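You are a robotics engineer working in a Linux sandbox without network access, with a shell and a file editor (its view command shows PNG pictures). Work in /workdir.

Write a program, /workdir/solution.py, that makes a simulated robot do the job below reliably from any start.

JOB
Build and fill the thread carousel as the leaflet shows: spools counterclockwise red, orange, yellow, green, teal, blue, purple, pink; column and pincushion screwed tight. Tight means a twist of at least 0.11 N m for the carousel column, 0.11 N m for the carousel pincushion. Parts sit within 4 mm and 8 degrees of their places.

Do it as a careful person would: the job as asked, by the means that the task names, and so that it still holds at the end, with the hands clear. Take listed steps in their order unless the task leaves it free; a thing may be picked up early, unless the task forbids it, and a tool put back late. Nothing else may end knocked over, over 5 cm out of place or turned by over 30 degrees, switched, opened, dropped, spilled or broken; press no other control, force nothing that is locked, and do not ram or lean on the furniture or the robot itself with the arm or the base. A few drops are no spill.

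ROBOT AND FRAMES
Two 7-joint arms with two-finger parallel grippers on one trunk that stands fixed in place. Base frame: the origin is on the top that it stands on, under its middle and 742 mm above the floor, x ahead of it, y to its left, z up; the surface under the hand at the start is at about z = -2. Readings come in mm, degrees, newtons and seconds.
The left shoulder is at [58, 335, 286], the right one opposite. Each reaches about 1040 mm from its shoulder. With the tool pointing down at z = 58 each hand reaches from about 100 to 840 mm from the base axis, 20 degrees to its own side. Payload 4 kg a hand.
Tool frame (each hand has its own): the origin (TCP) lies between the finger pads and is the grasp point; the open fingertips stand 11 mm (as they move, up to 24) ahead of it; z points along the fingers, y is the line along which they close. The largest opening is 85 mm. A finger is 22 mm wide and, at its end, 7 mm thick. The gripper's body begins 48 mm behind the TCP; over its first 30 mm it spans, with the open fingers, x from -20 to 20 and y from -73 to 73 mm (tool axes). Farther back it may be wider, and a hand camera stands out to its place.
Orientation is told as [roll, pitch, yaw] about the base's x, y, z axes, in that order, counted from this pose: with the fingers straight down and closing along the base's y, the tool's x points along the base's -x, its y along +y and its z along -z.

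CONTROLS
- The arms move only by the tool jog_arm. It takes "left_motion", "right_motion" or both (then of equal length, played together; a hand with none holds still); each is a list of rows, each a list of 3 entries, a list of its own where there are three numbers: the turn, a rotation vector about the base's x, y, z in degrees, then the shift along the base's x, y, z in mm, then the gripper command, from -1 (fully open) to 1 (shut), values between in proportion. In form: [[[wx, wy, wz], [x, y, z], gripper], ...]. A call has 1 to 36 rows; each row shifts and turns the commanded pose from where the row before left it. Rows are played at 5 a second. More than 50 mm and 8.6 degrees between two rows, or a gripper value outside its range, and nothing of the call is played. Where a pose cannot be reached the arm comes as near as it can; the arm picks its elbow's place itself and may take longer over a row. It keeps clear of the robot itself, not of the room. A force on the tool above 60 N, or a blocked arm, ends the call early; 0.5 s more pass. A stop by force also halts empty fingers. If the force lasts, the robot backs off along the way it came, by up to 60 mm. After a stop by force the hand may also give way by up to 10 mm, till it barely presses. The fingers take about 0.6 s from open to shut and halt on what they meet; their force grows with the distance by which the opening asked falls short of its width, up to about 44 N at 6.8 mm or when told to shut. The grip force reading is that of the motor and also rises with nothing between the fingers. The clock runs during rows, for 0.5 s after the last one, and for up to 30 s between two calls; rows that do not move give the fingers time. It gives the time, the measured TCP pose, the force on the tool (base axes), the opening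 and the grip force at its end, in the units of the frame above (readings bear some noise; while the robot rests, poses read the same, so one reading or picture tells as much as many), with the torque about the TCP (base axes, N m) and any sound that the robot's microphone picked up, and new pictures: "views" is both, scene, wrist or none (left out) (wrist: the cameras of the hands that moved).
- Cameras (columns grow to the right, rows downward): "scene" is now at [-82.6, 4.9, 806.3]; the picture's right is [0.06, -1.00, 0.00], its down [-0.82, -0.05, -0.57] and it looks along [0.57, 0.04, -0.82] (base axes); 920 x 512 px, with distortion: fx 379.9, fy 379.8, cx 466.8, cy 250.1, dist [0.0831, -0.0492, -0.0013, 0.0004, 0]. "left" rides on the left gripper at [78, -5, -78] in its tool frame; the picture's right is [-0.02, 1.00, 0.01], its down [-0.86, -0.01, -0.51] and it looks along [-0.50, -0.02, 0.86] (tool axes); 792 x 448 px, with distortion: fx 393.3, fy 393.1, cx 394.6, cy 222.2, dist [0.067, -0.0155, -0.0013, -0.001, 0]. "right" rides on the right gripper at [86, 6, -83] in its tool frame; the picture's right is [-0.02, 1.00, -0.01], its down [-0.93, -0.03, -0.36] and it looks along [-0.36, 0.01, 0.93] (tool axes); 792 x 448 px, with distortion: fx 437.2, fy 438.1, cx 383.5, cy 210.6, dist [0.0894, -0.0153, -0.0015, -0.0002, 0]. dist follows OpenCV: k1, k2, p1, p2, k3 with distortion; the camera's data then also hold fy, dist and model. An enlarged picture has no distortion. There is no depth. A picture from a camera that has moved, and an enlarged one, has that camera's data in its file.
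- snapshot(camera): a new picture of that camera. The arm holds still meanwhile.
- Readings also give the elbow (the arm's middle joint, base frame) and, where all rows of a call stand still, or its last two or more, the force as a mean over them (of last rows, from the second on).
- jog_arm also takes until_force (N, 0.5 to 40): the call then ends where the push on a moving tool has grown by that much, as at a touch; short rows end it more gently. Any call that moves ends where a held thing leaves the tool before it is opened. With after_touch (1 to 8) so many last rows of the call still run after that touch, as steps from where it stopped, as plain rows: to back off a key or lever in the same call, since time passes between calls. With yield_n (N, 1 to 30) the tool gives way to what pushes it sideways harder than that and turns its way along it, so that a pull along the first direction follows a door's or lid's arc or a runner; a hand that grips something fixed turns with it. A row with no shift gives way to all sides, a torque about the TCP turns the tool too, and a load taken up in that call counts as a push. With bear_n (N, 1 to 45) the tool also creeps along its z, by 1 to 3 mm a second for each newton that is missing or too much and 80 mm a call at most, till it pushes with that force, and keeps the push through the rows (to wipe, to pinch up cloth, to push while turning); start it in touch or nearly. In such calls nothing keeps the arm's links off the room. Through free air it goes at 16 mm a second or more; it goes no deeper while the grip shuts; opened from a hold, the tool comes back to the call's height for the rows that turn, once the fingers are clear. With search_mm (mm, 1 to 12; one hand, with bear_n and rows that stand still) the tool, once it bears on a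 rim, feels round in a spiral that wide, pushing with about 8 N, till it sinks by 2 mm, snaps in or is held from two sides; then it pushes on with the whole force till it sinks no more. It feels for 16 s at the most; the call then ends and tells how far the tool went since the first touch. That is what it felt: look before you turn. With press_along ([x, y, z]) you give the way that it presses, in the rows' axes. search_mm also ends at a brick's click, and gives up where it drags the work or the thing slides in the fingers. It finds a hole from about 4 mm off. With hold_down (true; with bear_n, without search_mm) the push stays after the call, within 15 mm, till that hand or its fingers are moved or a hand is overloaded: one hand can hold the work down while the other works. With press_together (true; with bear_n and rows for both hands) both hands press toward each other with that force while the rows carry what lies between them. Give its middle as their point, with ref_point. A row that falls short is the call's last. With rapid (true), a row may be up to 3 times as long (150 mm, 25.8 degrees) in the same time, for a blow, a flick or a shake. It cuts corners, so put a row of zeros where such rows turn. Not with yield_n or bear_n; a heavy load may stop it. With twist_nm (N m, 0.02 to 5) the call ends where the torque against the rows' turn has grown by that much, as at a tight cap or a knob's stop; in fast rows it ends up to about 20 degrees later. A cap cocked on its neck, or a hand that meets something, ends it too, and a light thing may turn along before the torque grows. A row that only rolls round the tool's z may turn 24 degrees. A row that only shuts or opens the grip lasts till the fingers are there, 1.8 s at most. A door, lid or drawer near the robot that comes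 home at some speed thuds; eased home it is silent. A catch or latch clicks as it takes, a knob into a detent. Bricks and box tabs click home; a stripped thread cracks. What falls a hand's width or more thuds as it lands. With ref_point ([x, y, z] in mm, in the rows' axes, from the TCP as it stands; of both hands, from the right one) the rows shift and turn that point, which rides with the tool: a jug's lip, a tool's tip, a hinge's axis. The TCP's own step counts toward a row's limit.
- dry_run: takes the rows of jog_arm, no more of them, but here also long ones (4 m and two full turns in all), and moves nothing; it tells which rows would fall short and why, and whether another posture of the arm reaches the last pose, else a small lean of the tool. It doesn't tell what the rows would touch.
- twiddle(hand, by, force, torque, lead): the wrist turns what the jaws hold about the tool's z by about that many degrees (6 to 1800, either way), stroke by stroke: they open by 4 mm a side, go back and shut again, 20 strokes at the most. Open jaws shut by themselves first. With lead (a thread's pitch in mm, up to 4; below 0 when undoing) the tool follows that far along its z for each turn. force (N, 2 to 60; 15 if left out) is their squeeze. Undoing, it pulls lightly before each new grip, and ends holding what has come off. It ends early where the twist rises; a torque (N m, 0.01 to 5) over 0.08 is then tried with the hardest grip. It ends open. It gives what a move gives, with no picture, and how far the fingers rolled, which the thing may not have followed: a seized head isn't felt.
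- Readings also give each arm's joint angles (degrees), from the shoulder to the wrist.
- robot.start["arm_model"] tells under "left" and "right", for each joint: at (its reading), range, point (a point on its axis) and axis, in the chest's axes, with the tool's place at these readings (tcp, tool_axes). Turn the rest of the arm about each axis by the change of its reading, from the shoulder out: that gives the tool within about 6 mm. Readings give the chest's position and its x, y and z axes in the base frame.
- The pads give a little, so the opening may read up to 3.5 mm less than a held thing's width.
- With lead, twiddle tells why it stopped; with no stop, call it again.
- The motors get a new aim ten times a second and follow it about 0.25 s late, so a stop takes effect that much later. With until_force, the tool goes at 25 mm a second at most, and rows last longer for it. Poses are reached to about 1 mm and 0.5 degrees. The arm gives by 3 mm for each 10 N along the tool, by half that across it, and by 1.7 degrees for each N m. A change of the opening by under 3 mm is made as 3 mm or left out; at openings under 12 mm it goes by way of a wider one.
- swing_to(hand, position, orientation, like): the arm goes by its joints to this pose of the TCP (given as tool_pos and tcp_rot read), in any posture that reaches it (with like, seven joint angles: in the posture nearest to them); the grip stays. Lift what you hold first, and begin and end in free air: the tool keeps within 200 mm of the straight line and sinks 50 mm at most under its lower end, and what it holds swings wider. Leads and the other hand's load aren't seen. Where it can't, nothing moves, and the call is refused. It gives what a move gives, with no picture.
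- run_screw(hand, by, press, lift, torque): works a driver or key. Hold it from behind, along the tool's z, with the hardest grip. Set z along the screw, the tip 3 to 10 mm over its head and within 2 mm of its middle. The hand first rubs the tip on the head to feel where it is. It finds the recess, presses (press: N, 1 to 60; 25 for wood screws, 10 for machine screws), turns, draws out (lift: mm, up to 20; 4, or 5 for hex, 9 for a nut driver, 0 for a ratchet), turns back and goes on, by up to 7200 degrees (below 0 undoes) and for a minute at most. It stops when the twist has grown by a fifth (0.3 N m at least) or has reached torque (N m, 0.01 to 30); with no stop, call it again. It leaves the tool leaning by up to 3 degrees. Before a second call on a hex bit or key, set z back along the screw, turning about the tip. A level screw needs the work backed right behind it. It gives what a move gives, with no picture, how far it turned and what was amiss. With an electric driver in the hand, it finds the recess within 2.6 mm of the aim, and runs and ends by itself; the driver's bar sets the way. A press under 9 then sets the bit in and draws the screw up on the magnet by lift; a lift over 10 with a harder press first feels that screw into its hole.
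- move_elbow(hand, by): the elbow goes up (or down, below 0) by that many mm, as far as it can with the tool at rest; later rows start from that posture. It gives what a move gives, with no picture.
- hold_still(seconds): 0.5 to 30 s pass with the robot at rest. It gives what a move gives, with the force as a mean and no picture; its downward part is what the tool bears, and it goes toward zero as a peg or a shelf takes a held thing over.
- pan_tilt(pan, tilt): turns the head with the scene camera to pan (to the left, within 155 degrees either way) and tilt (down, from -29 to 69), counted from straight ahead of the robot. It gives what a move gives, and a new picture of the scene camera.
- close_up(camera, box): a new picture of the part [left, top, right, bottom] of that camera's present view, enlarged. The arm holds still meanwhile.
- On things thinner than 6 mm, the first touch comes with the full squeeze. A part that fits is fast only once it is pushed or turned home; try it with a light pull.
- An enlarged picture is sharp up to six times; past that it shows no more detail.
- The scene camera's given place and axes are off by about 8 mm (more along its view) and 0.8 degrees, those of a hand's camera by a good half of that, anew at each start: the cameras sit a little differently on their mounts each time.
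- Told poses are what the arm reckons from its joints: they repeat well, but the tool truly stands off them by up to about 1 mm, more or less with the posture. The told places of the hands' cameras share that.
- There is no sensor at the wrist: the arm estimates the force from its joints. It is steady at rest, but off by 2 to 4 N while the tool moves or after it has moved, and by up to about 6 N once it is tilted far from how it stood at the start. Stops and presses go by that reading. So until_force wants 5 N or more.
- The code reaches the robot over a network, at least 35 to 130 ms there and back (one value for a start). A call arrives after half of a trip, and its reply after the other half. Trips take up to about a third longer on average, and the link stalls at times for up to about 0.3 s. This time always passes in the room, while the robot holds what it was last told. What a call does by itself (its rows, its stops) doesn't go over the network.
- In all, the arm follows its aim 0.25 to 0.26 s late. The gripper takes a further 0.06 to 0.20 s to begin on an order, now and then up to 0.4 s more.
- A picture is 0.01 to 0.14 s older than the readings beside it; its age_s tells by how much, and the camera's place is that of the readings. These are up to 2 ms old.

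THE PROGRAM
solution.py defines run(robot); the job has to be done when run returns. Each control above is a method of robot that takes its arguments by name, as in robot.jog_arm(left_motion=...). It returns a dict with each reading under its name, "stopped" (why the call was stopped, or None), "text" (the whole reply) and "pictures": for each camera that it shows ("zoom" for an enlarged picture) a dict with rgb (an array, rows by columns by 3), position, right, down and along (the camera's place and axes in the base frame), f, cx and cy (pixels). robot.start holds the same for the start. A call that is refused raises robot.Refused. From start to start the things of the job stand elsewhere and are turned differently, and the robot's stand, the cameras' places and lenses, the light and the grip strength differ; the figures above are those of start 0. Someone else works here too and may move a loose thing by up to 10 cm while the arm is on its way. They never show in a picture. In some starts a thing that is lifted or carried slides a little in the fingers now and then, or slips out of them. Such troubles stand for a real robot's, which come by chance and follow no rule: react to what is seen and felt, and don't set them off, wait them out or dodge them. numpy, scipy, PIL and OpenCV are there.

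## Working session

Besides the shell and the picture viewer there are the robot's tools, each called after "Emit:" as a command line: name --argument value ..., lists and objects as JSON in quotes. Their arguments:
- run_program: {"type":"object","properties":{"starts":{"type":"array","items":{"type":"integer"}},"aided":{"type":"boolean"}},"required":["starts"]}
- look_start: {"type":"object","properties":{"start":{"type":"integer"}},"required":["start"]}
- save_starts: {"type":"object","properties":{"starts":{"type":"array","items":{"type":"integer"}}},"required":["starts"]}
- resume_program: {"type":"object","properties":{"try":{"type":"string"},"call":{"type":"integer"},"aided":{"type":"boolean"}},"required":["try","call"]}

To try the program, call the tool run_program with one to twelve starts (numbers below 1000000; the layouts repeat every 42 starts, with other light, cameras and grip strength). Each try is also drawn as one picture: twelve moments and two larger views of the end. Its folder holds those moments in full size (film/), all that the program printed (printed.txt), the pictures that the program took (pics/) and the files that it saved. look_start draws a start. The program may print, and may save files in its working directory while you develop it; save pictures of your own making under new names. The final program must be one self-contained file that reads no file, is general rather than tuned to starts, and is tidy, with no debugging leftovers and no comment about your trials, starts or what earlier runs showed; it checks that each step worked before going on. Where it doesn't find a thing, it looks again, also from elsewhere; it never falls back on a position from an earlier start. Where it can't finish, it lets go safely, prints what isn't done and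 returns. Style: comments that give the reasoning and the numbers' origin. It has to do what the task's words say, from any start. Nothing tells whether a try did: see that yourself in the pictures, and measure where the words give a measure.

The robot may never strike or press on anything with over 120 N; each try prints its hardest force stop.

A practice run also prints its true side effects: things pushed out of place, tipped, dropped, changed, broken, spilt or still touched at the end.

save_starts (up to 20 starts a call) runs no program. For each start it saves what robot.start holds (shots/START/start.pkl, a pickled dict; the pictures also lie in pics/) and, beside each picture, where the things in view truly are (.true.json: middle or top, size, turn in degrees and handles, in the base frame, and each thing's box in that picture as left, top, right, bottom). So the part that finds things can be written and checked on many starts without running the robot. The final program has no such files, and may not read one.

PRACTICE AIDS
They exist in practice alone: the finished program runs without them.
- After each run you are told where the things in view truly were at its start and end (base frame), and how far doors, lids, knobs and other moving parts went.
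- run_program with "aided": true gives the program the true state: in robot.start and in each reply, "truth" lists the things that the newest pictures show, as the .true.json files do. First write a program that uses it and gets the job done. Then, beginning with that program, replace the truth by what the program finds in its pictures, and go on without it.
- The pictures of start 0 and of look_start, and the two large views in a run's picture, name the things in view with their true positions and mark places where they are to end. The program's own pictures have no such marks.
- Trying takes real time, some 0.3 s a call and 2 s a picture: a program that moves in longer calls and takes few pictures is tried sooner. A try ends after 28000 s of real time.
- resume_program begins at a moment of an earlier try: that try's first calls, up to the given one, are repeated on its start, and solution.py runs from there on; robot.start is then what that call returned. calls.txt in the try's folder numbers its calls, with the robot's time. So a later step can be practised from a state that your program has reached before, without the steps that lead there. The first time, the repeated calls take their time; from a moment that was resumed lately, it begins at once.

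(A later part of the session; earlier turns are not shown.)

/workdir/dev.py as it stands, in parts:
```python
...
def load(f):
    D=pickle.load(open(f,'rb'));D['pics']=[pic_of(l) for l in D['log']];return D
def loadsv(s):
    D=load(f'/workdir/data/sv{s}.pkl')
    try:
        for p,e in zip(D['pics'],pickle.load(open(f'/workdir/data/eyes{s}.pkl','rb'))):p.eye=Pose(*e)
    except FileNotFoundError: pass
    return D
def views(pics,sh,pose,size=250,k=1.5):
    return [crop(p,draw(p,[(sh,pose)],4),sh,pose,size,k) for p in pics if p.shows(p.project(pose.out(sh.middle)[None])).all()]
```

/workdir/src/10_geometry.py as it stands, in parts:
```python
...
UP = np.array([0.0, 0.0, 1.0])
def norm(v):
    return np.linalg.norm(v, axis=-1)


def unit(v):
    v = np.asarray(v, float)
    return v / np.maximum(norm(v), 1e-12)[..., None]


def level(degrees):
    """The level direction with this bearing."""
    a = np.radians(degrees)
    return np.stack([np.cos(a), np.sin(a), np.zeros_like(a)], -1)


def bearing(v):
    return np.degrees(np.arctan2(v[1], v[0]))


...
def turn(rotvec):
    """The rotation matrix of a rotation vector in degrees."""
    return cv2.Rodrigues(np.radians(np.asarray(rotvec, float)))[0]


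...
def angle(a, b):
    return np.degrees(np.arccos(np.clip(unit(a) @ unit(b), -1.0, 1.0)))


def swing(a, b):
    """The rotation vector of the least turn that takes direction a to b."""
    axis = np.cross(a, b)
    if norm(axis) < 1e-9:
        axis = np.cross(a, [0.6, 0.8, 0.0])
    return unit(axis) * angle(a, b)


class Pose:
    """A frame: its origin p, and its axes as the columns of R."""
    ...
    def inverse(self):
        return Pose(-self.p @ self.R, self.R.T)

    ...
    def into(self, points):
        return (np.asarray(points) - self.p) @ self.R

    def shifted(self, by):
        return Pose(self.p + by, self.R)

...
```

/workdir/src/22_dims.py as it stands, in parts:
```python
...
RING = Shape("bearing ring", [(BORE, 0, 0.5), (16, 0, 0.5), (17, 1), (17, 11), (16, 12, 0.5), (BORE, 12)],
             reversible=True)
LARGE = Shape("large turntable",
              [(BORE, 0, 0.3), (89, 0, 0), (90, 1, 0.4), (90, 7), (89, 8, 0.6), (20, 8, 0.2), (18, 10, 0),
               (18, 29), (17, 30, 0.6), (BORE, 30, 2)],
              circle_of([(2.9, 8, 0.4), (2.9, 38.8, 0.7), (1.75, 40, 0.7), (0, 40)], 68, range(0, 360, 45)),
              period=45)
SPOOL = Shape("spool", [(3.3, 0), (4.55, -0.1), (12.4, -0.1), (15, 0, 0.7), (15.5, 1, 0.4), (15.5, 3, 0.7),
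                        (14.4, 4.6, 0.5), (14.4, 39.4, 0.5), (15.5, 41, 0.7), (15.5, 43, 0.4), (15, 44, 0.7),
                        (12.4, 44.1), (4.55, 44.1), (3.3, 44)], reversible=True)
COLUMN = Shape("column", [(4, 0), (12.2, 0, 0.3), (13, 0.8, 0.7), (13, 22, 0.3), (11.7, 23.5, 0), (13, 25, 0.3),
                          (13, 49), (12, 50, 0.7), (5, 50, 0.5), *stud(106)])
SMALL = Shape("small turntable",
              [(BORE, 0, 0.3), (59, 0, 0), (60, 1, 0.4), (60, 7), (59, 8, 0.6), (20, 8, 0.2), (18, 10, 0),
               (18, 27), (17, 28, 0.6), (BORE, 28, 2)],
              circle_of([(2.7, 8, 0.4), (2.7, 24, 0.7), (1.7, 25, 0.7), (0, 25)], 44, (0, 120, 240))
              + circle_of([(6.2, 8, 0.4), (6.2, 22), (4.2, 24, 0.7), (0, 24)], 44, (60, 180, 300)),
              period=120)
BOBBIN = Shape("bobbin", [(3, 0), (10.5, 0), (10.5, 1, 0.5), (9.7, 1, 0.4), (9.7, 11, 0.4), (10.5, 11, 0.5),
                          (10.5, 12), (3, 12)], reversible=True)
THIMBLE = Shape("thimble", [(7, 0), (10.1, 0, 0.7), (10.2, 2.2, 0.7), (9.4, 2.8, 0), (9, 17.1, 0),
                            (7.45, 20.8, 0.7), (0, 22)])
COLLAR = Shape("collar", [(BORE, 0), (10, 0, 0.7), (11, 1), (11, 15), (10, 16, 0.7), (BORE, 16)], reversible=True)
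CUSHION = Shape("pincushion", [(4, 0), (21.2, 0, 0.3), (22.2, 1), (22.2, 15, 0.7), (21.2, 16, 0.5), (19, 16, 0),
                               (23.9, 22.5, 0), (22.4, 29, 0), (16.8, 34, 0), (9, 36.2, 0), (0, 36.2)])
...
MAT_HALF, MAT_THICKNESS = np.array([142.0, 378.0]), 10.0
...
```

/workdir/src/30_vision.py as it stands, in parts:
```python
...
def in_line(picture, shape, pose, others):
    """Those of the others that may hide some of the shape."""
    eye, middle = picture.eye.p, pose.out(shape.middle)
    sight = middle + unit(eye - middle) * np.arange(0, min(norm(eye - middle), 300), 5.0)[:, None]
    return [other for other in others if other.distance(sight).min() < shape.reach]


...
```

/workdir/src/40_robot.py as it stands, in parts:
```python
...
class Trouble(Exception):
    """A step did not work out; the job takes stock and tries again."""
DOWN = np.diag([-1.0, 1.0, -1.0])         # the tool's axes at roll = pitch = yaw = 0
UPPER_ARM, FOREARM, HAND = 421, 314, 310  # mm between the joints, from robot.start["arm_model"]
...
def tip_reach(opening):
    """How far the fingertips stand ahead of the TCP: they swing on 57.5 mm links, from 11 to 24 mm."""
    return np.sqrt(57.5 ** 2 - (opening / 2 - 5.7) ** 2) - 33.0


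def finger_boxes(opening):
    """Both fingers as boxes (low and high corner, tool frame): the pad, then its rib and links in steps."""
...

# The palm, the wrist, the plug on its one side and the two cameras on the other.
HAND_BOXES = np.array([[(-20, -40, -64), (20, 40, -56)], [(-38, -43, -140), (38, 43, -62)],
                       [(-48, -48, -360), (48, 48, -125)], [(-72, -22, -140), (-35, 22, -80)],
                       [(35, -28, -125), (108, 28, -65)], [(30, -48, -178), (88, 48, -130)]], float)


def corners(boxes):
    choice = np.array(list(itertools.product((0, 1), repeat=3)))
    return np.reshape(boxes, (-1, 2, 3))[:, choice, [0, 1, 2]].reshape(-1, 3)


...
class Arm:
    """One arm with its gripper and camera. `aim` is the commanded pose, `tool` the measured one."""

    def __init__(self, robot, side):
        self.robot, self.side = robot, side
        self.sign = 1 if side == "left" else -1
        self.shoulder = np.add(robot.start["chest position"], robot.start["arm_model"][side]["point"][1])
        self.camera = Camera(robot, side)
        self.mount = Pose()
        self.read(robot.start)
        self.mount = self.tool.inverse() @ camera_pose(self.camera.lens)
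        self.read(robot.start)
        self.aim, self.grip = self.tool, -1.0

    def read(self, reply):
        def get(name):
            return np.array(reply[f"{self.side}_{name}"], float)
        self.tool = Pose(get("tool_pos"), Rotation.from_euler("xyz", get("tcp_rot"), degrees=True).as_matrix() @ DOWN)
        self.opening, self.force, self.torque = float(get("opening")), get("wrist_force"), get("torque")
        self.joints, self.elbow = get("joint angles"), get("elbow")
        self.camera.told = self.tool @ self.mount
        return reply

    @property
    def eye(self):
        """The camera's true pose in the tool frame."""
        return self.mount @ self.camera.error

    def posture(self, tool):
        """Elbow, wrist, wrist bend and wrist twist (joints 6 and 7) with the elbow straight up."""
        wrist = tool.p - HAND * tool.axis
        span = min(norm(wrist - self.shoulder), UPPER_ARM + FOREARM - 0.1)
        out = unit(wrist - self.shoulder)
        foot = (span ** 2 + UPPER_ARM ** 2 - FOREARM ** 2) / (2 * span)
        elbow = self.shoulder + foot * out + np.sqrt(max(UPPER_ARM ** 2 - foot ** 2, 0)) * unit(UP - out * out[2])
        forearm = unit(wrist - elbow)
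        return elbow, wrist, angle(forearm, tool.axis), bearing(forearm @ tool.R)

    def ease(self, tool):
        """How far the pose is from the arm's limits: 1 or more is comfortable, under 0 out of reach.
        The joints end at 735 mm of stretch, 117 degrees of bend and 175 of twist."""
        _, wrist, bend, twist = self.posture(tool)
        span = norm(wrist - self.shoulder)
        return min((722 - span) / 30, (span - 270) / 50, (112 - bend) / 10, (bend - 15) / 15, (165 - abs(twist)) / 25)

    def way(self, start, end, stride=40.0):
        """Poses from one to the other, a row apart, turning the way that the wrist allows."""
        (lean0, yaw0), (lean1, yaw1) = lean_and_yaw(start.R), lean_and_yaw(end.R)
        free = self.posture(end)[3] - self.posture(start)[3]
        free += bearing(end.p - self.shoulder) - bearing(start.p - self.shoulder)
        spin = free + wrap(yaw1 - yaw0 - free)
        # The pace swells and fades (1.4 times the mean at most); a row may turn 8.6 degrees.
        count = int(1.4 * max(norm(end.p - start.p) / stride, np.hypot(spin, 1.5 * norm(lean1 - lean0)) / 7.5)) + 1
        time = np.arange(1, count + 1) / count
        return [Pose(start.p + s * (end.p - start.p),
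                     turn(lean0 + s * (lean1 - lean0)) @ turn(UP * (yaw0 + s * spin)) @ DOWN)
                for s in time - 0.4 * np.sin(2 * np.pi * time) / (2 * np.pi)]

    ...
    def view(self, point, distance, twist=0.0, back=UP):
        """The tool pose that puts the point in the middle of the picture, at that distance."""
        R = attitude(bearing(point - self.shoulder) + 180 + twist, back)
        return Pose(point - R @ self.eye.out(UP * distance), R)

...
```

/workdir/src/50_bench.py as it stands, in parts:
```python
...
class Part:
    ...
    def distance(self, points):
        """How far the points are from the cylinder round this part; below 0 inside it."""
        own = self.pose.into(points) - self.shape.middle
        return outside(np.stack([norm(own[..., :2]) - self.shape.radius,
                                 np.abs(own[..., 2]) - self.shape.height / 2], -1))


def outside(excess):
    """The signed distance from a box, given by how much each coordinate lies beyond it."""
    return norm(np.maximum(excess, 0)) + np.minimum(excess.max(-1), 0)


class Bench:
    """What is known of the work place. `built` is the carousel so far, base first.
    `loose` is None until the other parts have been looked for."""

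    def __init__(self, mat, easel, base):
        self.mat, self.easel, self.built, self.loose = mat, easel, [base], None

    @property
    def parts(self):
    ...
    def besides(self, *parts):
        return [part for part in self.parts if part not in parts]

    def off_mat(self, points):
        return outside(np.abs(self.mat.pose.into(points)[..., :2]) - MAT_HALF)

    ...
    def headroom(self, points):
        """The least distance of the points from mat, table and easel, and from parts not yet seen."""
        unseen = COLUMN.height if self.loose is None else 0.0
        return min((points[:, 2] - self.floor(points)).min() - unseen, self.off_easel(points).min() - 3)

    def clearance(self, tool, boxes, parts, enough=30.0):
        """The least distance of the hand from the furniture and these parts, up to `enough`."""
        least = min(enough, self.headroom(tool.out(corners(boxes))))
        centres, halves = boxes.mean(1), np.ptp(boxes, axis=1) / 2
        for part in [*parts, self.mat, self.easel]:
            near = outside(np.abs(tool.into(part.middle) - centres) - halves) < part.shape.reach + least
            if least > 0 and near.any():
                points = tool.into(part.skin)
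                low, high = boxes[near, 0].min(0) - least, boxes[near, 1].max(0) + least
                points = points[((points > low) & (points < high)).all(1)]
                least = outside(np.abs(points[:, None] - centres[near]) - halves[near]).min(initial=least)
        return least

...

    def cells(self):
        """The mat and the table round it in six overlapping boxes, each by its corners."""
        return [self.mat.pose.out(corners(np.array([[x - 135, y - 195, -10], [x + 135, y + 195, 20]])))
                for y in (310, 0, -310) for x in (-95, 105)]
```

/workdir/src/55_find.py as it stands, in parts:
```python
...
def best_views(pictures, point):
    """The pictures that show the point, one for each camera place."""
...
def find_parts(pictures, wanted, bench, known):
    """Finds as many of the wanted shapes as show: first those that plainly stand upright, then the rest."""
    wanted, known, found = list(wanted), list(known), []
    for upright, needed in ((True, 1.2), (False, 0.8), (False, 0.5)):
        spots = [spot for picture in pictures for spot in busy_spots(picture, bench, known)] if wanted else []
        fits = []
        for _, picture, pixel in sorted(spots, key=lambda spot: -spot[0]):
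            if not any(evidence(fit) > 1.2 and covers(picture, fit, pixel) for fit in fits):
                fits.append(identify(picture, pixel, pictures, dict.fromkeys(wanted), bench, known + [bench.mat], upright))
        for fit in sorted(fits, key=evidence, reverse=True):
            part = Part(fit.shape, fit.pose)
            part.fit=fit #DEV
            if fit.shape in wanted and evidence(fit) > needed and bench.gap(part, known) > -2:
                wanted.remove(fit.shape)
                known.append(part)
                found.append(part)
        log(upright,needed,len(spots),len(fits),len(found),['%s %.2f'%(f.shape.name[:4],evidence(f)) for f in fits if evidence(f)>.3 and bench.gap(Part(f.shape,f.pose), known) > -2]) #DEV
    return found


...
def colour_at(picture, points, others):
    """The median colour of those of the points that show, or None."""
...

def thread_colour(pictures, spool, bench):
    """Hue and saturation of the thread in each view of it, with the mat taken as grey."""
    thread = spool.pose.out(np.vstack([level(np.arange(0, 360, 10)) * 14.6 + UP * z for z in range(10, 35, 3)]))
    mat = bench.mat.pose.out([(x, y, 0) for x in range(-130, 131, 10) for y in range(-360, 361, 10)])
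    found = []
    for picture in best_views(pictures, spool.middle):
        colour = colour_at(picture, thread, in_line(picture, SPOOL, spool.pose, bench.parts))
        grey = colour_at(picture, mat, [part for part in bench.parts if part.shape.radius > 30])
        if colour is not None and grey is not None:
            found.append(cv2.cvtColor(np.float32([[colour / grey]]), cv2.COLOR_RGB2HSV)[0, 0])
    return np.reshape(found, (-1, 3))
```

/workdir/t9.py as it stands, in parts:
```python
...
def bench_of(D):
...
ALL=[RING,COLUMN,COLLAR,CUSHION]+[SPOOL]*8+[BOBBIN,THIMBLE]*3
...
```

```bash
cd /workdir && python3 - <<'E'
s=open('src/55_find.py').read()
s=s[:s.index("def thread_colour")]+'''# Hue and saturation of each spool's label and thread, against the grey mat. The labels tell the
# cool colours apart best; the warm ones bleach there in strong light, and their threads decide.
COLOURS = {"red": (5, 0.5, 6, 0.78), "orange": (32, 0.4, 20, 0.78), "yellow": (55, 0.35, 42, 0.76),
           "green": (110, 0.3, 95, 0.42), "teal": (178, 0.33, 160, 0.35), "blue": (225, 0.33, 237, 0.42),
           "purple": (283, 0.3, 292, 0.45), "pink": (345, 0.17, 356, 0.41)}


def tints(pictures, spool, bench):
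    """The colours of label and thread, as two arrows of hue and saturation, averaged over the views."""
    around = level(np.arange(0, 360, 10))
    label = np.vstack([around * r + UP * z for r in (7.5, 9.5) for z in (-0.3, 44.3)])
    thread = np.vstack([around * 14.6 + UP * z for z in range(10, 35, 3)])
    mat = bench.mat.pose.out([(x, y, 0) for x in range(-130, 131, 10) for y in range(-360, 361, 10)])
    arrows = [], []
    for picture in best_views(pictures, spool.middle):
        grey = colour_at(picture, mat, [part for part in bench.parts if part.shape.radius > 30])
        for points, found in zip((label, thread), arrows):
            colour = colour_at(picture, spool.pose.out(points), in_line(picture, SPOOL, spool.pose, bench.parts))
            if colour is not None and grey is not None:
                hue, saturation, _ = cv2.cvtColor(np.float32([[colour / grey]]), cv2.COLOR_RGB2HSV)[0, 0]
                found.append(level(hue) * saturation)
    return np.array([np.mean(found, 0) if found else np.full(3, np.nan) for found in arrows])


def name_colours(pictures, bench):
    """Shares out the colours that are not yet on the carousel among the loose spools."""
    spools = [part for part in bench.loose if part.shape is SPOOL]
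    names = [name for name in COLOURS if name not in [part.colour for part in bench.built]]
    if spools:
        table = np.reshape([COLOURS[name] for name in names], (-1, 2, 2))
        seen = np.array([tints(pictures, spool, bench) for spool in spools])
        cost = np.nansum((seen[:, None] - level(table[..., 0]) * table[..., 1:]) ** 2, (2, 3))
        for i, j in zip(*linear_sum_assignment(cost)):
            spools[i].colour = names[j]
            spools[i].margin = np.delete(cost[i], j).min(initial=9) - cost[i, j] #DEV

'''
open('src/55_find.py','w').write(s)

s=open('src/50_bench.py').read()
a=s.index("    def clearance(");b=s.index("    def cells(")
s=s[:a]+'''    def room(self, tool, boxes):
        """The least distance of the hand from mat, table and easel."""
        return clearance(tool, boxes, [self.mat, self.easel], min(30.0, self.headroom(tool.out(corners(boxes)))))

'''+s[b:]
s=s.replace('''class Bench:''','''def clearance(tool, boxes, parts, least=30.0):
    """The least distance of the hand from these parts, if it is under `least`."""
    centres, halves = boxes.mean(1), np.ptp(boxes, axis=1) / 2
    for part in parts:
        near = outside(np.abs(tool.into(part.middle) - centres) - halves) < part.shape.reach + least
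        if least > 0 and near.any():
            points = tool.into(part.skin)
            low, high = boxes[near, 0].min(0) - least, boxes[near, 1].max(0) + least
            points = points[((points > low) & (points < high)).all(1)]
            least = outside(np.abs(points[:, None] - centres[near]) - halves[near]).min(initial=least)
    return least


def gap(part, parts, least=30.0):
    """The least distance of one part from these others, if it is under `least`."""
    near = [other for other in parts if part.distance(other.middle) < other.shape.reach + least]
    return min([least] + [part.distance(other.skin).min() for other in near])


class Bench:''')
open('src/50_bench.py','w').write(s)
s=open('src/55_find.py').read().replace('bench.gap(','gap(');open('src/55_find.py','w').write(s)

s=open('src/40_robot.py').read()
s=s.replace('''# The palm, the wrist, the plug on its one side and the two cameras on the other.
HAND_BOXES = np.array([[(-20, -40, -64), (20, 40, -56)], [(-38, -43, -140), (38, 43, -62)],
                       [(-48, -48, -360), (48, 48, -125)], [(-72, -22, -140), (-35, 22, -80)],
                       [(35, -28, -125), (108, 28, -65)], [(30, -48, -178), (88, 48, -130)]], float)
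''','''# The palm, the gripper's body, the wrist, and the housings on its two sides, each with some mm to spare.
HAND_BOXES = np.array([[(-20, -40, -64), (20, 40, -58)], [(-40, -45, -140), (40, 45, -62)],
                       [(-52, -52, -360), (52, 52, -125)], [(-74, -24, -140), (-35, 24, -80)],
                       [(30, -50, -178), (90, 50, -128)]], float)
''')
s=s.replace('''        self.aim, self.grip = self.tool, -1.0
''','''        self.aim, self.grip = self.tool, -1.0
''').replace('''        self.mount = Pose()
''','''        self.mount, self.load, self.held = Pose(), None, Pose()
''').replace('''        self.camera.told = self.tool @ self.mount
''','''        self.camera.told = self.tool @ self.mount
        if self.load:
            self.load.pose = self.tool @ self.held
''').replace('''`tool` the measured one."""''','''`tool` the measured one.
    `load` is the part in the fingers, if any, and `held` its pose in the tool frame."""''')
s=s.replace('''    def posture(''','''    def boxes(self, opening):
        camera = [[(35, self.eye.p[1] - 20, -128), self.eye.p + [24, 20, 9]]]
        return np.concatenate([finger_boxes(opening), HAND_BOXES, camera])

    def posture(''')
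open('src/40_robot.py','w').write(s)
E
cat > src/60_plan.py <<'E'

# ---------------------------------------------------------------- planning

# Where the pads take each part: its width there, the height of the spot on its axis that lies
# between them, and how far the fingertips go past that spot.
HOLDS = {RING: (34, 6, 3.5), LARGE: (36, 20, 8), SPOOL: (31, 24, 8), COLUMN: (26, 38, 6), SMALL: (36, 19, 7),
         BOBBIN: (21, 6, 3.5), THIMBLE: (19, 11, 6), COLLAR: (22, 8, 5), CUSHION: (46, 11, 8)}
# The hand can lean this far before it meets the mat: with the camera underneath, and on top.
LEANS = (-37.0, 50.0)


def safe_tilt(shape):
    """Let go at this tilt, a part drops onto its foot: it is 25 degrees short of toppling."""
    return max(0.0, np.degrees(np.arctan2(2 * shape.radius, shape.height)) - 25.0)


def grips(part):
    """Tool poses that would hold the part, each with a cost. A grip along its axis costs under 10,
    a slanted one from which it can be stood up under 30; with the rest it can only be laid elsewhere."""
    _, spot, depth = HOLDS[part.shape]
    tilt = part.pose.tilt if part.pose.tilt > 3 else 0.0
    frame = turn(UP * bearing(part.pose.axis)) @ turn([0, tilt, 0])
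    slants = [0] + [sign * s for s in (10, 20, 30, 40, 45, 55, 60, 75, 90, 105, 120) for sign in (1, -1)]
    for slant, roll in itertools.product(slants, range(0, 360, 10)):
        R = frame @ turn(UP * roll) @ turn([0, slant, 0]) @ DOWN
        if angle(R[:, 2], -UP) > 52 or abs(R[2, 1]) > (0.1 if slant else 0.55):
            continue
        stands = LEANS[0] - safe_tilt(part.shape) <= slant <= LEANS[1] + safe_tilt(part.shape)
        cost = 0 if not slant else 10 + abs(slant) / 10 if stands else 30 + abs(abs(slant) - 90) / 10
        for aside, shallow in itertools.product((0, 3, -3, 6, -6) if tilt else (0,), (0, 1.5, 3) if tilt else (0,)):
            tip = part.pose.out(UP * spot) + R @ [aside, 0, depth - shallow]
            yield (cost + abs(aside) / 3 + shallow + 2 * abs(R[2, 1]),
                   Pose(tip - R[:, 2] * tip_reach(HOLDS[part.shape][0]), R))


def plan_grasp(arm, part, bench, others):
    """The cheapest grip that the arm reaches with room to come in: cost, tool pose and opening, or None."""
    width = HOLDS[part.shape][0]
    options = []
    for cost, tool in grips(part):
        ease = min(arm.ease(tool), arm.ease(tool.shifted(-50 * tool.axis)))
        if ease > 0.2:
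            cost += 1.5 * max(1.5 - ease, 0) + abs(arm.posture(tool)[3]) / 200
            # Roomy first: (extra cost, gap beside each pad, distance from other parts).
            options += [(cost + extra, tool, width + 2 * play, spare)
                        for extra, play, spare in ((0, 7, 6.0), (1, 5, 3.0), (3, 3, 1.0))]
    for cost, tool, opening, spare in sorted(options, key=lambda option: option[0]):
        boxes = arm.boxes(opening)
        if bench.room(tool, finger_boxes(width)) > 0.8 and all(
                bench.room(pose, boxes) > 0.8 and clearance(pose, boxes, others, spare + 1) > spare
                and clearance(pose, boxes, [part], 2.0) > 1.5
                for pose in (tool.shifted(-back * tool.axis) for back in (0, 12, 28, 50))):
            return cost, tool, opening
    return None


def free_spots(part, bench):
    """Places on the mat for this part, the roomiest and nearest first."""
    half = MAT_HALF - min(part.shape.reach + 15, 60)
    spots = bench.mat.pose.out([(x, y, 0) for x in np.linspace(-half[0], half[0], 9)
                                for y in np.linspace(-half[1], half[1], 25)])
    free = np.min([norm((spots - other.middle)[:, :2]) - other.shape.radius for other in bench.besides(part)], 0)
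    free = np.minimum(free, norm((spots - bench.built[0].pose.p)[:, :2]) - LARGE.radius - 15) - part.shape.radius
    order = np.argsort(0.06 * norm(spots - part.middle) - np.minimum(free, 55))
    return spots[order][free[order] > 15]


def plan_rest(arm, bench, next_arms):
    """Where to put the held part down so that one of `next_arms` can take it better: standing
    if the grip allows that, else lying the right way for it. Gives the tool pose and opening, or None."""
    part, shape = arm.load, arm.load.shape
    others, opening = bench.besides(part), HOLDS[shape][0] + 16
    boxes = arm.boxes(opening)
    back = -arm.held.inverse().axis
    slant = angle(back, UP)
    for tilt in (0.0, min(slant, safe_tilt(shape) / 2), min(slant, safe_tilt(shape)), 90.0):
        poses = []
        for yaw in range(0, 360, 20):
            R = turn(UP * yaw) @ turn(unit(swing(back, UP)) * tilt)
            pose = Pose(UP * (0.3 - shape.lowest(R)) - (R @ shape.middle) * [1, 1, 0], R)
            tool = pose @ arm.held.inverse()
            if angle(tool.axis, -UP) < 53 and tool.out(corners(arm.boxes(arm.opening)))[:, 2].min() > 0.8:
                poses.append((pose, tool))
        for spot in free_spots(part, bench)[:60] if poses else ():
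            for pose, tool in sorted(poses, key=lambda pair: arm.strain(pair[1].shifted(spot))):
                tool, left = tool.shifted(spot), Part(shape, pose.shifted(spot))
                if all(arm.ease(at) > 0.5 and bench.room(at, boxes) > 0.5 and clearance(at, boxes, others, 9.0) > 8
                       for at in (tool, tool.shifted(UP * 40), tool.shifted(-50 * tool.axis))):
                    grasps = [plan_grasp(hand, left, bench, others) for hand in next_arms]
                    if any(grasp and grasp[0] < (30 if tilt == 90 else 10) for grasp in grasps):
                        return tool, opening
    return None


def plan_route(arm, target, bench):
    """Corner poses from where the hand is to the target, over everything and no higher than need be:
    what slips out of the fingers should not fall far."""
    boxes, others = arm.boxes(arm.opening), bench.besides(arm.load)

    def margin(tool):
        least = clearance(tool, boxes, others, min(15.0, bench.room(tool, boxes)))
        if arm.load and least > 0:
            carried = Part(arm.load.shape, tool @ arm.held)
            least = min(bench.headroom(carried.skin), gap(carried, others, least))
        return least

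    start = arm.aim
    ends = [(end, margin(end)) for end in (start, target)]
    ease = min(0.0, arm.ease(start), arm.ease(target)) - 0.3

    def free(tool):
        # Near an end the way may be as narrow as it is there.
        wanted = min([14.0] + [least - 1.5 + 0.15 * norm((tool.p - end.p)[:2]) for end, least in ends])
        return arm.stretch(tool) > ease and margin(tool) >= wanted

    lowest = min(start.p[2], target.p[2])
    for height in np.arange(lowest, lowest + 400, 15.0):
        route = [end.shifted(UP * (height - end.p[2])) for end in (start, target) if height > end.p[2]] + [target]
        if all(free(tool) for a, b in zip([start] + route, route) for tool in arm.way(a, b, 14.0)):
            return route
    raise Trouble(f"the {arm.side} hand has no free way to {target.p.round()}")


def plan_view(arm, point, distance, twist, sideways, bench):
    """A free, reachable tool pose for looking at the point, as near to the one asked for as can be."""
    out = unit((point - arm.shoulder) * [1, 1, 0])
    changes = itertools.product((0, 30, 70, 130), (0, 0.25, -0.25, 0.5, -0.5), (0, 35, -35, 80, -80))
    boxes = arm.boxes(arm.opening)
    for further, inward, more in sorted(changes, key=lambda c: c[0] / 60 + abs(c[1]) * 2 + abs(c[2]) / 50):
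        tool = arm.view(point, distance + further, twist + more, unit(UP - inward * out + sideways * np.cross(UP, out)))
        if arm.ease(tool) > 0.6 and clearance(tool, boxes, bench.parts, bench.room(tool, boxes)) > 15:
            return tool
    raise Trouble(f"the {arm.side} hand cannot look at {point.round()}")

E
python3 - <<'E'
s=open('/workdir/src/40_robot.py').read()
a=s.index("    def ease(");b=s.index("    def way(")
s=s[:a]+'''    def stretch(self, tool):
        """How far the wrist is from the ends of its reach (735 mm at most): 1 or more is comfortable, 0 the limit."""
        span = norm(tool.p - HAND * tool.axis - self.shoulder)
        return min((725 - span) / 25, (span - 230) / 50)

    def ease(self, tool):
        """The same for all of the arm: the wrist bends by 117 degrees at most, and twists by 175."""
        _, _, bend, twist = self.posture(tool)
        return min(self.stretch(tool), (112 - bend) / 10, (bend - 15) / 15, (160 - abs(twist)) / 25)

    def strain(self, tool):
        """Ranks poses: low for those that are comfortable and near the present one."""
        return abs(self.posture(tool)[3] - self.posture(self.aim)[3]) / 150 - min(self.ease(tool), 1.5)

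'''+s[b:]
open('/workdir/src/40_robot.py','w').write(s)
E
cat > t10.py <<'E'
exec(open('t9.py').read().split("if __name__")[0])
class Rb: pass
for s in(0,5):
    b,big,pics=bench_of(loadsv(s));b.loose=big+find_parts(pics,ALL,b,b.built+big);name_colours(pics,b)
    r=Rb();r.start=pickle.load(open(f'shots/{s}/start.pkl','rb'));A=[Arm(r,h) for h in('left','right')]
    for p in b.loose:
        if p.shape.reversible and p.pose.tilt>70 and b.off_mat(p.middle+p.pose.axis)<b.off_mat(p.middle): p.pose=p.pose@Pose(UP*p.shape.height,DOWN)
        for a in A:
            t=time.time();g=plan_grasp(a,p,b,b.besides(p));t=time.time()-t
            if p.pose.tilt>3 or (g and g[0]>1):print(p,getattr(p,'margin',''),p.middle,p.pose.axis,a.side,g and (round(g[0],1),g[1].axis,g[2]),round(t,2))
            if g and g[0]>10:
                old=p.pose;a.load=p;a.held=g[1].inverse()@p.pose;a.opening=HOLDS[p.shape][0];a.aim=g[1].shifted(UP*20);t=time.time();q=plan_rest(a,b,A)
                print('   rest',q and (q[0].p,q[0].axis,(q[0]@a.held).tilt),time.time()-t);t=time.time()
                if q:print('   ',[x.p for x in plan_route(a,q[0].shifted(UP*15),b)],time.time()-t)
                a.load=None;p.pose=old
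    print([(p.colour,round(p.margin,2)) for p in b.loose if p.colour])
E
timeout 500 python3 t10.py
```

```text
True 1.2 97 52 14 ['bear 0.34', 'bobb 0.62', 'bear 0.34']
False 0.8 48 40 17 ['bobb 0.80', 'bobb 0.80']
False 0.5 42 42 18 []
large turntable  [ 443.66 -275.73   29.34] [ 0. -0.  1.] left (np.float64(11.0), array([ 0.09, -0.15, -0.98]), 50) 0.07
   rest (array([ 413.12, -306.72,   43.68]), array([ 0.08, -0.16, -0.98]), np.float64(0.0)) 0.13805484771728516
    [array([ 413.12, -306.72,   58.68])] 0.009519100189208984
small turntable  [386.05 361.3   21.95] [0. 0. 1.] left (np.float64(1.7), array([ 0.,  0., -1.]), 50) 0.07
small turntable  [386.05 361.3   21.95] [0. 0. 1.] right (np.float64(12.1), array([ 0.09,  0.33, -0.94]), 50) 0.06
   rest None 0.008918523788452148
purple spool -0.0373808758147329 [309.52 159.84  30.6 ] [0. 0. 1.] left (np.float64(1.8), array([ 0.,  0., -1.]), 45) 0.07
green spool 0.12938543194140936 [347.2  264.5   30.64] [-0.  0.  1.] left (np.float64(1.9), array([ 0.,  0., -1.]), 45) 0.07
teal spool 0.2727942904689182 [584.44 370.05  30.23] [0. 0. 1.] right (np.float64(14.8), array([ 0.29,  0.4 , -0.87]), 45) 0.06
   rest (array([403.51, 169.7 ,  46.39]), array([-0.2 ,  0.46, -0.87]), np.float64(0.0)) 0.1393420696258545
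    [array([579.82, 363.73, 106.39]), array([403.51, 169.7 , 106.39]), array([403.51, 169.7 ,  61.39])] 0.0644998550415039
orange spool 0.068451904751836 [559.26 209.41  30.59] [0. 0. 1.] right (np.float64(11.0), array([ 0.12,  0.12, -0.98]), 45) 0.06
   rest (array([548.27, 182.79,  48.26]), array([ 0.12,  0.12, -0.98]), np.float64(0.0)) 0.14401650428771973
    [array([548.27, 182.79,  63.26])] 0.004802227020263672
column  [ 558.61 -222.27   61.47] [0. 0. 1.] left (np.float64(11.6), array([ 0.11, -0.14, -0.98]), 40) 0.06
   rest (array([534.41, 124.79,  64.51]), array([ 0.06, -0.16, -0.99]), np.float64(0.0)) 0.14000582695007324
    [array([ 556.66, -219.85,  124.51]), array([534.41, 124.79, 124.51]), array([534.41, 124.79,  79.51])] 0.06785964965820312
pink spool 0.2250930873355458 [535.21 275.08  30.51] [0. 0. 1.] right (np.float64(12.1), array([ 0.11,  0.32, -0.94]), 45) 0.06
   rest (array([540.93, 292.45,  47.56]), array([ 0.22,  0.26, -0.94]), np.float64(0.0)) 0.13746857643127441
    [array([540.93, 292.45,  62.56])] 0.0069849491119384766
yellow spool 0.13031674998741277 [437.93 264.51  30.59] [ 0. -0.  1.] right (np.float64(2.0), array([ 0.,  0., -1.]), 45) 0.07
thimble  [482.45 356.03  19.35] [ 0. -0.  1.] right (np.float64(12.8), array([ 0.22,  0.27, -0.94]), 33) 0.06
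   rest (array([478.  , 180.65,  37.01]), array([-0.  ,  0.34, -0.94]), np.float64(0.0)) 0.13881134986877441
    [array([478.48, 351.16,  97.01]), array([478.  , 180.65,  97.01]), array([478.  , 180.65,  52.01])] 0.05091071128845215
pincushion  [ 576.5  -141.     26.55] [0.   0.01 1.  ] left (np.float64(1.5), array([ 0.,  0., -1.]), 60) 0.07
bobbin  [ 365.46 -167.11   14.66] [ 0. -0.  1.] right (np.float64(1.6), array([ 0.,  0., -1.]), 35) 0.07
blue spool 0.20087970120149704 [631.32 323.31  12.24] [ 1.   -0.06  0.01] left (np.float64(30.0), array([ 0.01, -0.  , -1.  ]), 45) 0.04
   rest (array([529.78, 126.43,  39.91]), array([-0.,  0., -1.]), np.float64(90.0)) 0.1017615795135498
    [array([633.18, 323.2 , 107.91]), array([529.78, 126.43, 107.91]), array([529.78, 126.43,  54.91])] 0.07579588890075684
blue spool 0.20087970120149704 [631.32 323.31  12.24] [ 1.   -0.06  0.01] right None 0.04
bearing ring  [ 629.86 -261.92   10.26] [0.41 0.01 0.91] left None 0.4
bearing ring  [ 629.86 -261.92   10.26] [0.41 0.01 0.91] right (np.float64(11.0), array([-0.24, -0.01, -0.97]), 48) 0.16
   rest (array([ 582.87, -301.43,   34.32]), array([ 0.08,  0.15, -0.98]), np.float64(0.0)) 0.1521461009979248
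    [array([ 634.64, -261.82,   94.32]), array([ 582.87, -301.43,   94.32]), array([ 582.87, -301.43,   49.32])] 0.048537492752075195
collar  [ 636.88 -365.01    9.8 ] [ 0.47 -0.22  0.86] left (np.float64(20.3), array([ 0.63, -0.29, -0.72]), 36) 0.15
   rest (array([546.97, -59.41,  36.12]), array([ 0.1 , -0.71, -0.69]), np.float64(28.97262661489637)) 0.7475571632385254
    [array([ 626.7 , -360.32,  150.74]), array([546.97, -59.41, 150.74]), array([546.97, -59.41,  51.12])] 0.13632512092590332
collar  [ 636.88 -365.01    9.8 ] [ 0.47 -0.22  0.86] right (np.float64(12.1), array([-0.17,  0.08, -0.98]), 36) 0.16
   rest (array([ 588.91, -330.58,   38.16]), array([ 0.09, -0.04, -1.  ]), np.float64(14.486313307448166)) 0.44911909103393555
    [array([ 640.23, -366.55,   63.7 ]), array([ 588.91, -330.58,   63.7 ]), array([ 588.91, -330.58,   53.16])] 0.013815879821777344
[('purple', np.float64(-0.04)), ('red', np.float64(0.13)), ('green', np.float64(0.13)), ('teal', np.float64(0.27)), ('orange', np.float64(0.07)), ('pink', np.float64(0.23)), ('yellow', np.float64(0.13)), ('blue', np.float64(0.2))]
True 1.2 122 56 13 ['thim 1.16', 'thim 1.15', 'bobb 0.67', 'thim 1.15', 'thim 1.15']
False 0.8 52 46 17 ['bobb 0.59', 'bobb 0.58', 'thim 0.36', 'thim 0.41', 'thim 0.49']
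False 0.5 40 40 18 []
large turntable  [ 448.1  -294.08   22.19] [ 0. -0.  1.] left (np.float64(11.0), array([ 0.09, -0.15, -0.98]), 50) 0.07
   rest (array([ 440.26, -300.83,   36.53]), array([ 0.09, -0.15, -0.98]), np.float64(0.0)) 0.14248442649841309
    [array([ 440.26, -300.83,   51.53])] 0.0055866241455078125
large turntable  [ 448.1  -294.08   22.19] [ 0. -0.  1.] right (np.float64(1.0), array([ 0.,  0., -1.]), 50) 0.07
small turntable  [434.54 357.23  16.17] [ 0. -0.  1.] left (np.float64(1.2), array([ 0.,  0., -1.]), 50) 0.07
small turntable  [434.54 357.23  16.17] [ 0. -0.  1.] right (np.float64(12.0), array([ 0.16,  0.3 , -0.94]), 50) 0.06
   rest (array([ 452.79, -122.79,   35.78]), array([-0.15,  0.31, -0.94]), np.float64(0.0)) 0.15095305442810059
    [array([431.95, 352.36, 110.78]), array([ 452.79, -122.79,  110.78]), array([ 452.79, -122.79,   50.78])] 0.12080073356628418
red spool 0.14863797769497883 [479.81 228.58  24.12] [0. 0. 1.] right (np.float64(1.5), array([ 0.,  0., -1.]), 45) 0.07
teal spool 0.2566000774235751 [622.43 118.8   23.46] [0. 0. 1.] right (np.float64(11.0), array([ 0.13,  0.11, -0.98]), 45) 0.07
   rest (array([418.1 , -12.55,  41.11]), array([-0.09,  0.15, -0.98]), np.float64(0.0)) 0.15277934074401855
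    [array([620.34, 117.07,  86.11]), array([418.1 , -12.55,  86.11]), array([418.1 , -12.55,  56.11])] 0.04696965217590332
purple spool 0.21457602836007494 [525.07 293.24  23.76] [ 0.   -0.01  1.  ] right (np.float64(12.0), array([ 0.22,  0.26, -0.94]), 45) 0.06
   rest (array([598.52, 201.51,  40.42]), array([ 0.23,  0.25, -0.94]), np.float64(0.0)) 0.13915205001831055
    [array([598.52, 201.51,  55.42])] 0.01219487190246582
blue spool 0.3315920114550191 [537.33 358.8   23.78] [ 0. -0.  1.] right (np.float64(13.1), array([ 0.19,  0.46, -0.87]), 45) 0.07
   rest (array([601.72, 197.64,  39.25]), array([ 0.02,  0.5 , -0.87]), np.float64(0.0)) 0.14730215072631836
    [array([534.37, 351.56,  99.25]), array([601.72, 197.64,  99.25]), array([601.72, 197.64,  54.25])] 0.045567989349365234
pink spool 0.2654346516164549 [653.25 276.94  23.65] [ 0.   -0.01  1.  ] right (np.float64(13.3), array([ 0.32,  0.38, -0.87]), 45) 0.06
   rest (array([625.92, 282.32,  39.29]), array([ 0.32,  0.38, -0.87]), np.float64(0.0)) 0.13729596138000488
    [array([625.92, 282.32,  54.29])] 0.004915475845336914
column  [ 602.05 -258.32   54.34] [0. 0. 1.] left (np.float64(12.5), array([ 0.24, -0.24, -0.94]), 40) 0.06
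   rest (array([ 485.07, -119.28,   56.54]), array([ 0.34, -0.03, -0.94]), np.float64(0.0)) 0.14734864234924316
    [array([ 597.62, -254.  ,   86.54]), array([ 485.07, -119.28,   86.54]), array([ 485.07, -119.28,   71.54])] 0.03152346611022949
yellow spool 0.13232161879859622 [402.5  179.96  24.06] [ 0. -0.  1.] left (np.float64(1.3), array([ 0.,  0., -1.]), 45) 0.07
pincushion  [ 627.25 -155.75   19.4 ] [ 0. -0.  1.] left (np.float64(11.5), array([ 0.14, -0.11, -0.98]), 60) 0.07
   rest (array([ 461.13, -121.96,   26.22]), array([ 0.14, -0.11, -0.98]), np.float64(0.0)) 0.1464390754699707
    [array([ 625.35, -154.27,   56.22]), array([ 461.13, -121.96,   56.22]), array([ 461.13, -121.96,   41.22])] 0.026913166046142578
thimble  [523.51 198.53  12.36] [-0. -0.  1.] right (np.float64(2.0), array([ 0.,  0., -1.]), 33) 0.08
collar  [ 557.48 -162.88    9.3 ] [ 0. -0.  1.] left (np.float64(1.5), array([ 0.,  0., -1.]), 36) 0.07
bobbin  [355.58 -71.64  -2.55] [-0. -0.  1.] right (np.float64(1.4), array([ 0.,  0., -1.]), 35) 0.07
green spool 0.321646081945141 [343.28  53.12   6.7 ] [-1.    0.04  0.  ] left (np.float64(31.4), array([-0.,  0., -1.]), 45) 0.08
   rest (array([416.1 ,  18.07,  32.76]), array([ 0., -0., -1.]), np.float64(90.00000000000001)) 0.1301877498626709
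    [array([341.4 ,  53.2 ,  57.37]), array([416.1 ,  18.07,  57.37]), array([416.1 ,  18.07,  47.76])] 0.017302751541137695
green spool 0.321646081945141 [343.28  53.12   6.7 ] [-1.    0.04  0.  ] right (np.float64(30.4), array([-0.,  0., -1.]), 45) 0.09
   rest (array([416.1 ,  18.07,  32.76]), array([ 0., -0., -1.]), np.float64(90.00000000000001)) 0.13538742065429688
    [array([341.4 ,  53.2 ,  57.37]), array([416.1 ,  18.07,  57.37]), array([416.1 ,  18.07,  47.76])] 0.017831087112426758
thimble  [417.98 223.35  12.38] [ 0. -0.  1.] left (np.float64(1.7), array([ 0.,  0., -1.]), 33) 0.08
bobbin  [ 644.04 -256.41    7.23] [ 0. -0.  1.] right (np.float64(11.0), array([-0.17, -0.02, -0.98]), 35) 0.22
   rest (array([ 485.72, -128.7 ,   28.09]), array([-0.15, -0.08, -0.99]), np.float64(0.0)) 0.14617514610290527
    [array([ 647.64, -256.04,  148.09]), array([ 485.72, -128.7 ,  148.09]), array([ 485.72, -128.7 ,   43.09])] 0.09879183769226074
thimble  [642.6  389.94   0.79] [0.17 0.98 0.05] left (np.float64(17.1), array([-0.11, -0.66, -0.74]), 33) 0.06
   rest (array([619.82, 337.11,  29.03]), array([-0.24, -0.66, -0.71]), np.float64(89.99999999999999)) 0.17966580390930176
    [array([643.95, 397.79,  53.41]), array([619.82, 337.11,  53.41]), array([619.82, 337.11,  44.03])] 0.013837814331054688
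thimble  [642.6  389.94   0.79] [0.17 0.98 0.05] right None 0.04
bobbin  [ 354.62 -158.38    1.59] [-0.99  0.15 -0.04] left (np.float64(31.3), array([ 0.04, -0.01, -1.  ]), 35) 0.12
   rest (array([ 422.13, -127.63,   32.9 ]), array([ 0.,  0., -1.]), np.float64(90.00000000000001)) 0.11690258979797363
    [array([ 350.9 , -157.8 ,   57.27]), array([ 422.13, -127.63,   57.27]), array([ 422.13, -127.63,   47.9 ])] 0.014130592346191406
bobbin  [ 354.62 -158.38    1.59] [-0.99  0.15 -0.04] right (np.float64(32.7), array([-0.22,  0.03, -0.97]), 35) 0.04
   rest (array([ 427.61, -127.63,   32.97]), array([-0.26, -0.  , -0.97]), np.float64(89.99999999999999)) 0.11403298377990723
    [array([ 356.32, -158.64,   57.54]), array([ 427.61, -127.63,   57.54]), array([ 427.61, -127.63,   47.97])] 0.015686988830566406
[('red', np.float64(0.15)), ('teal', np.float64(0.26)), ('orange', np.float64(0.05)), ('purple', np.float64(0.21)), ('blue', np.float64(0.33)), ('pink', np.float64(0.27)), ('yellow', np.float64(0.13)), ('green', np.float64(0.32))]
```

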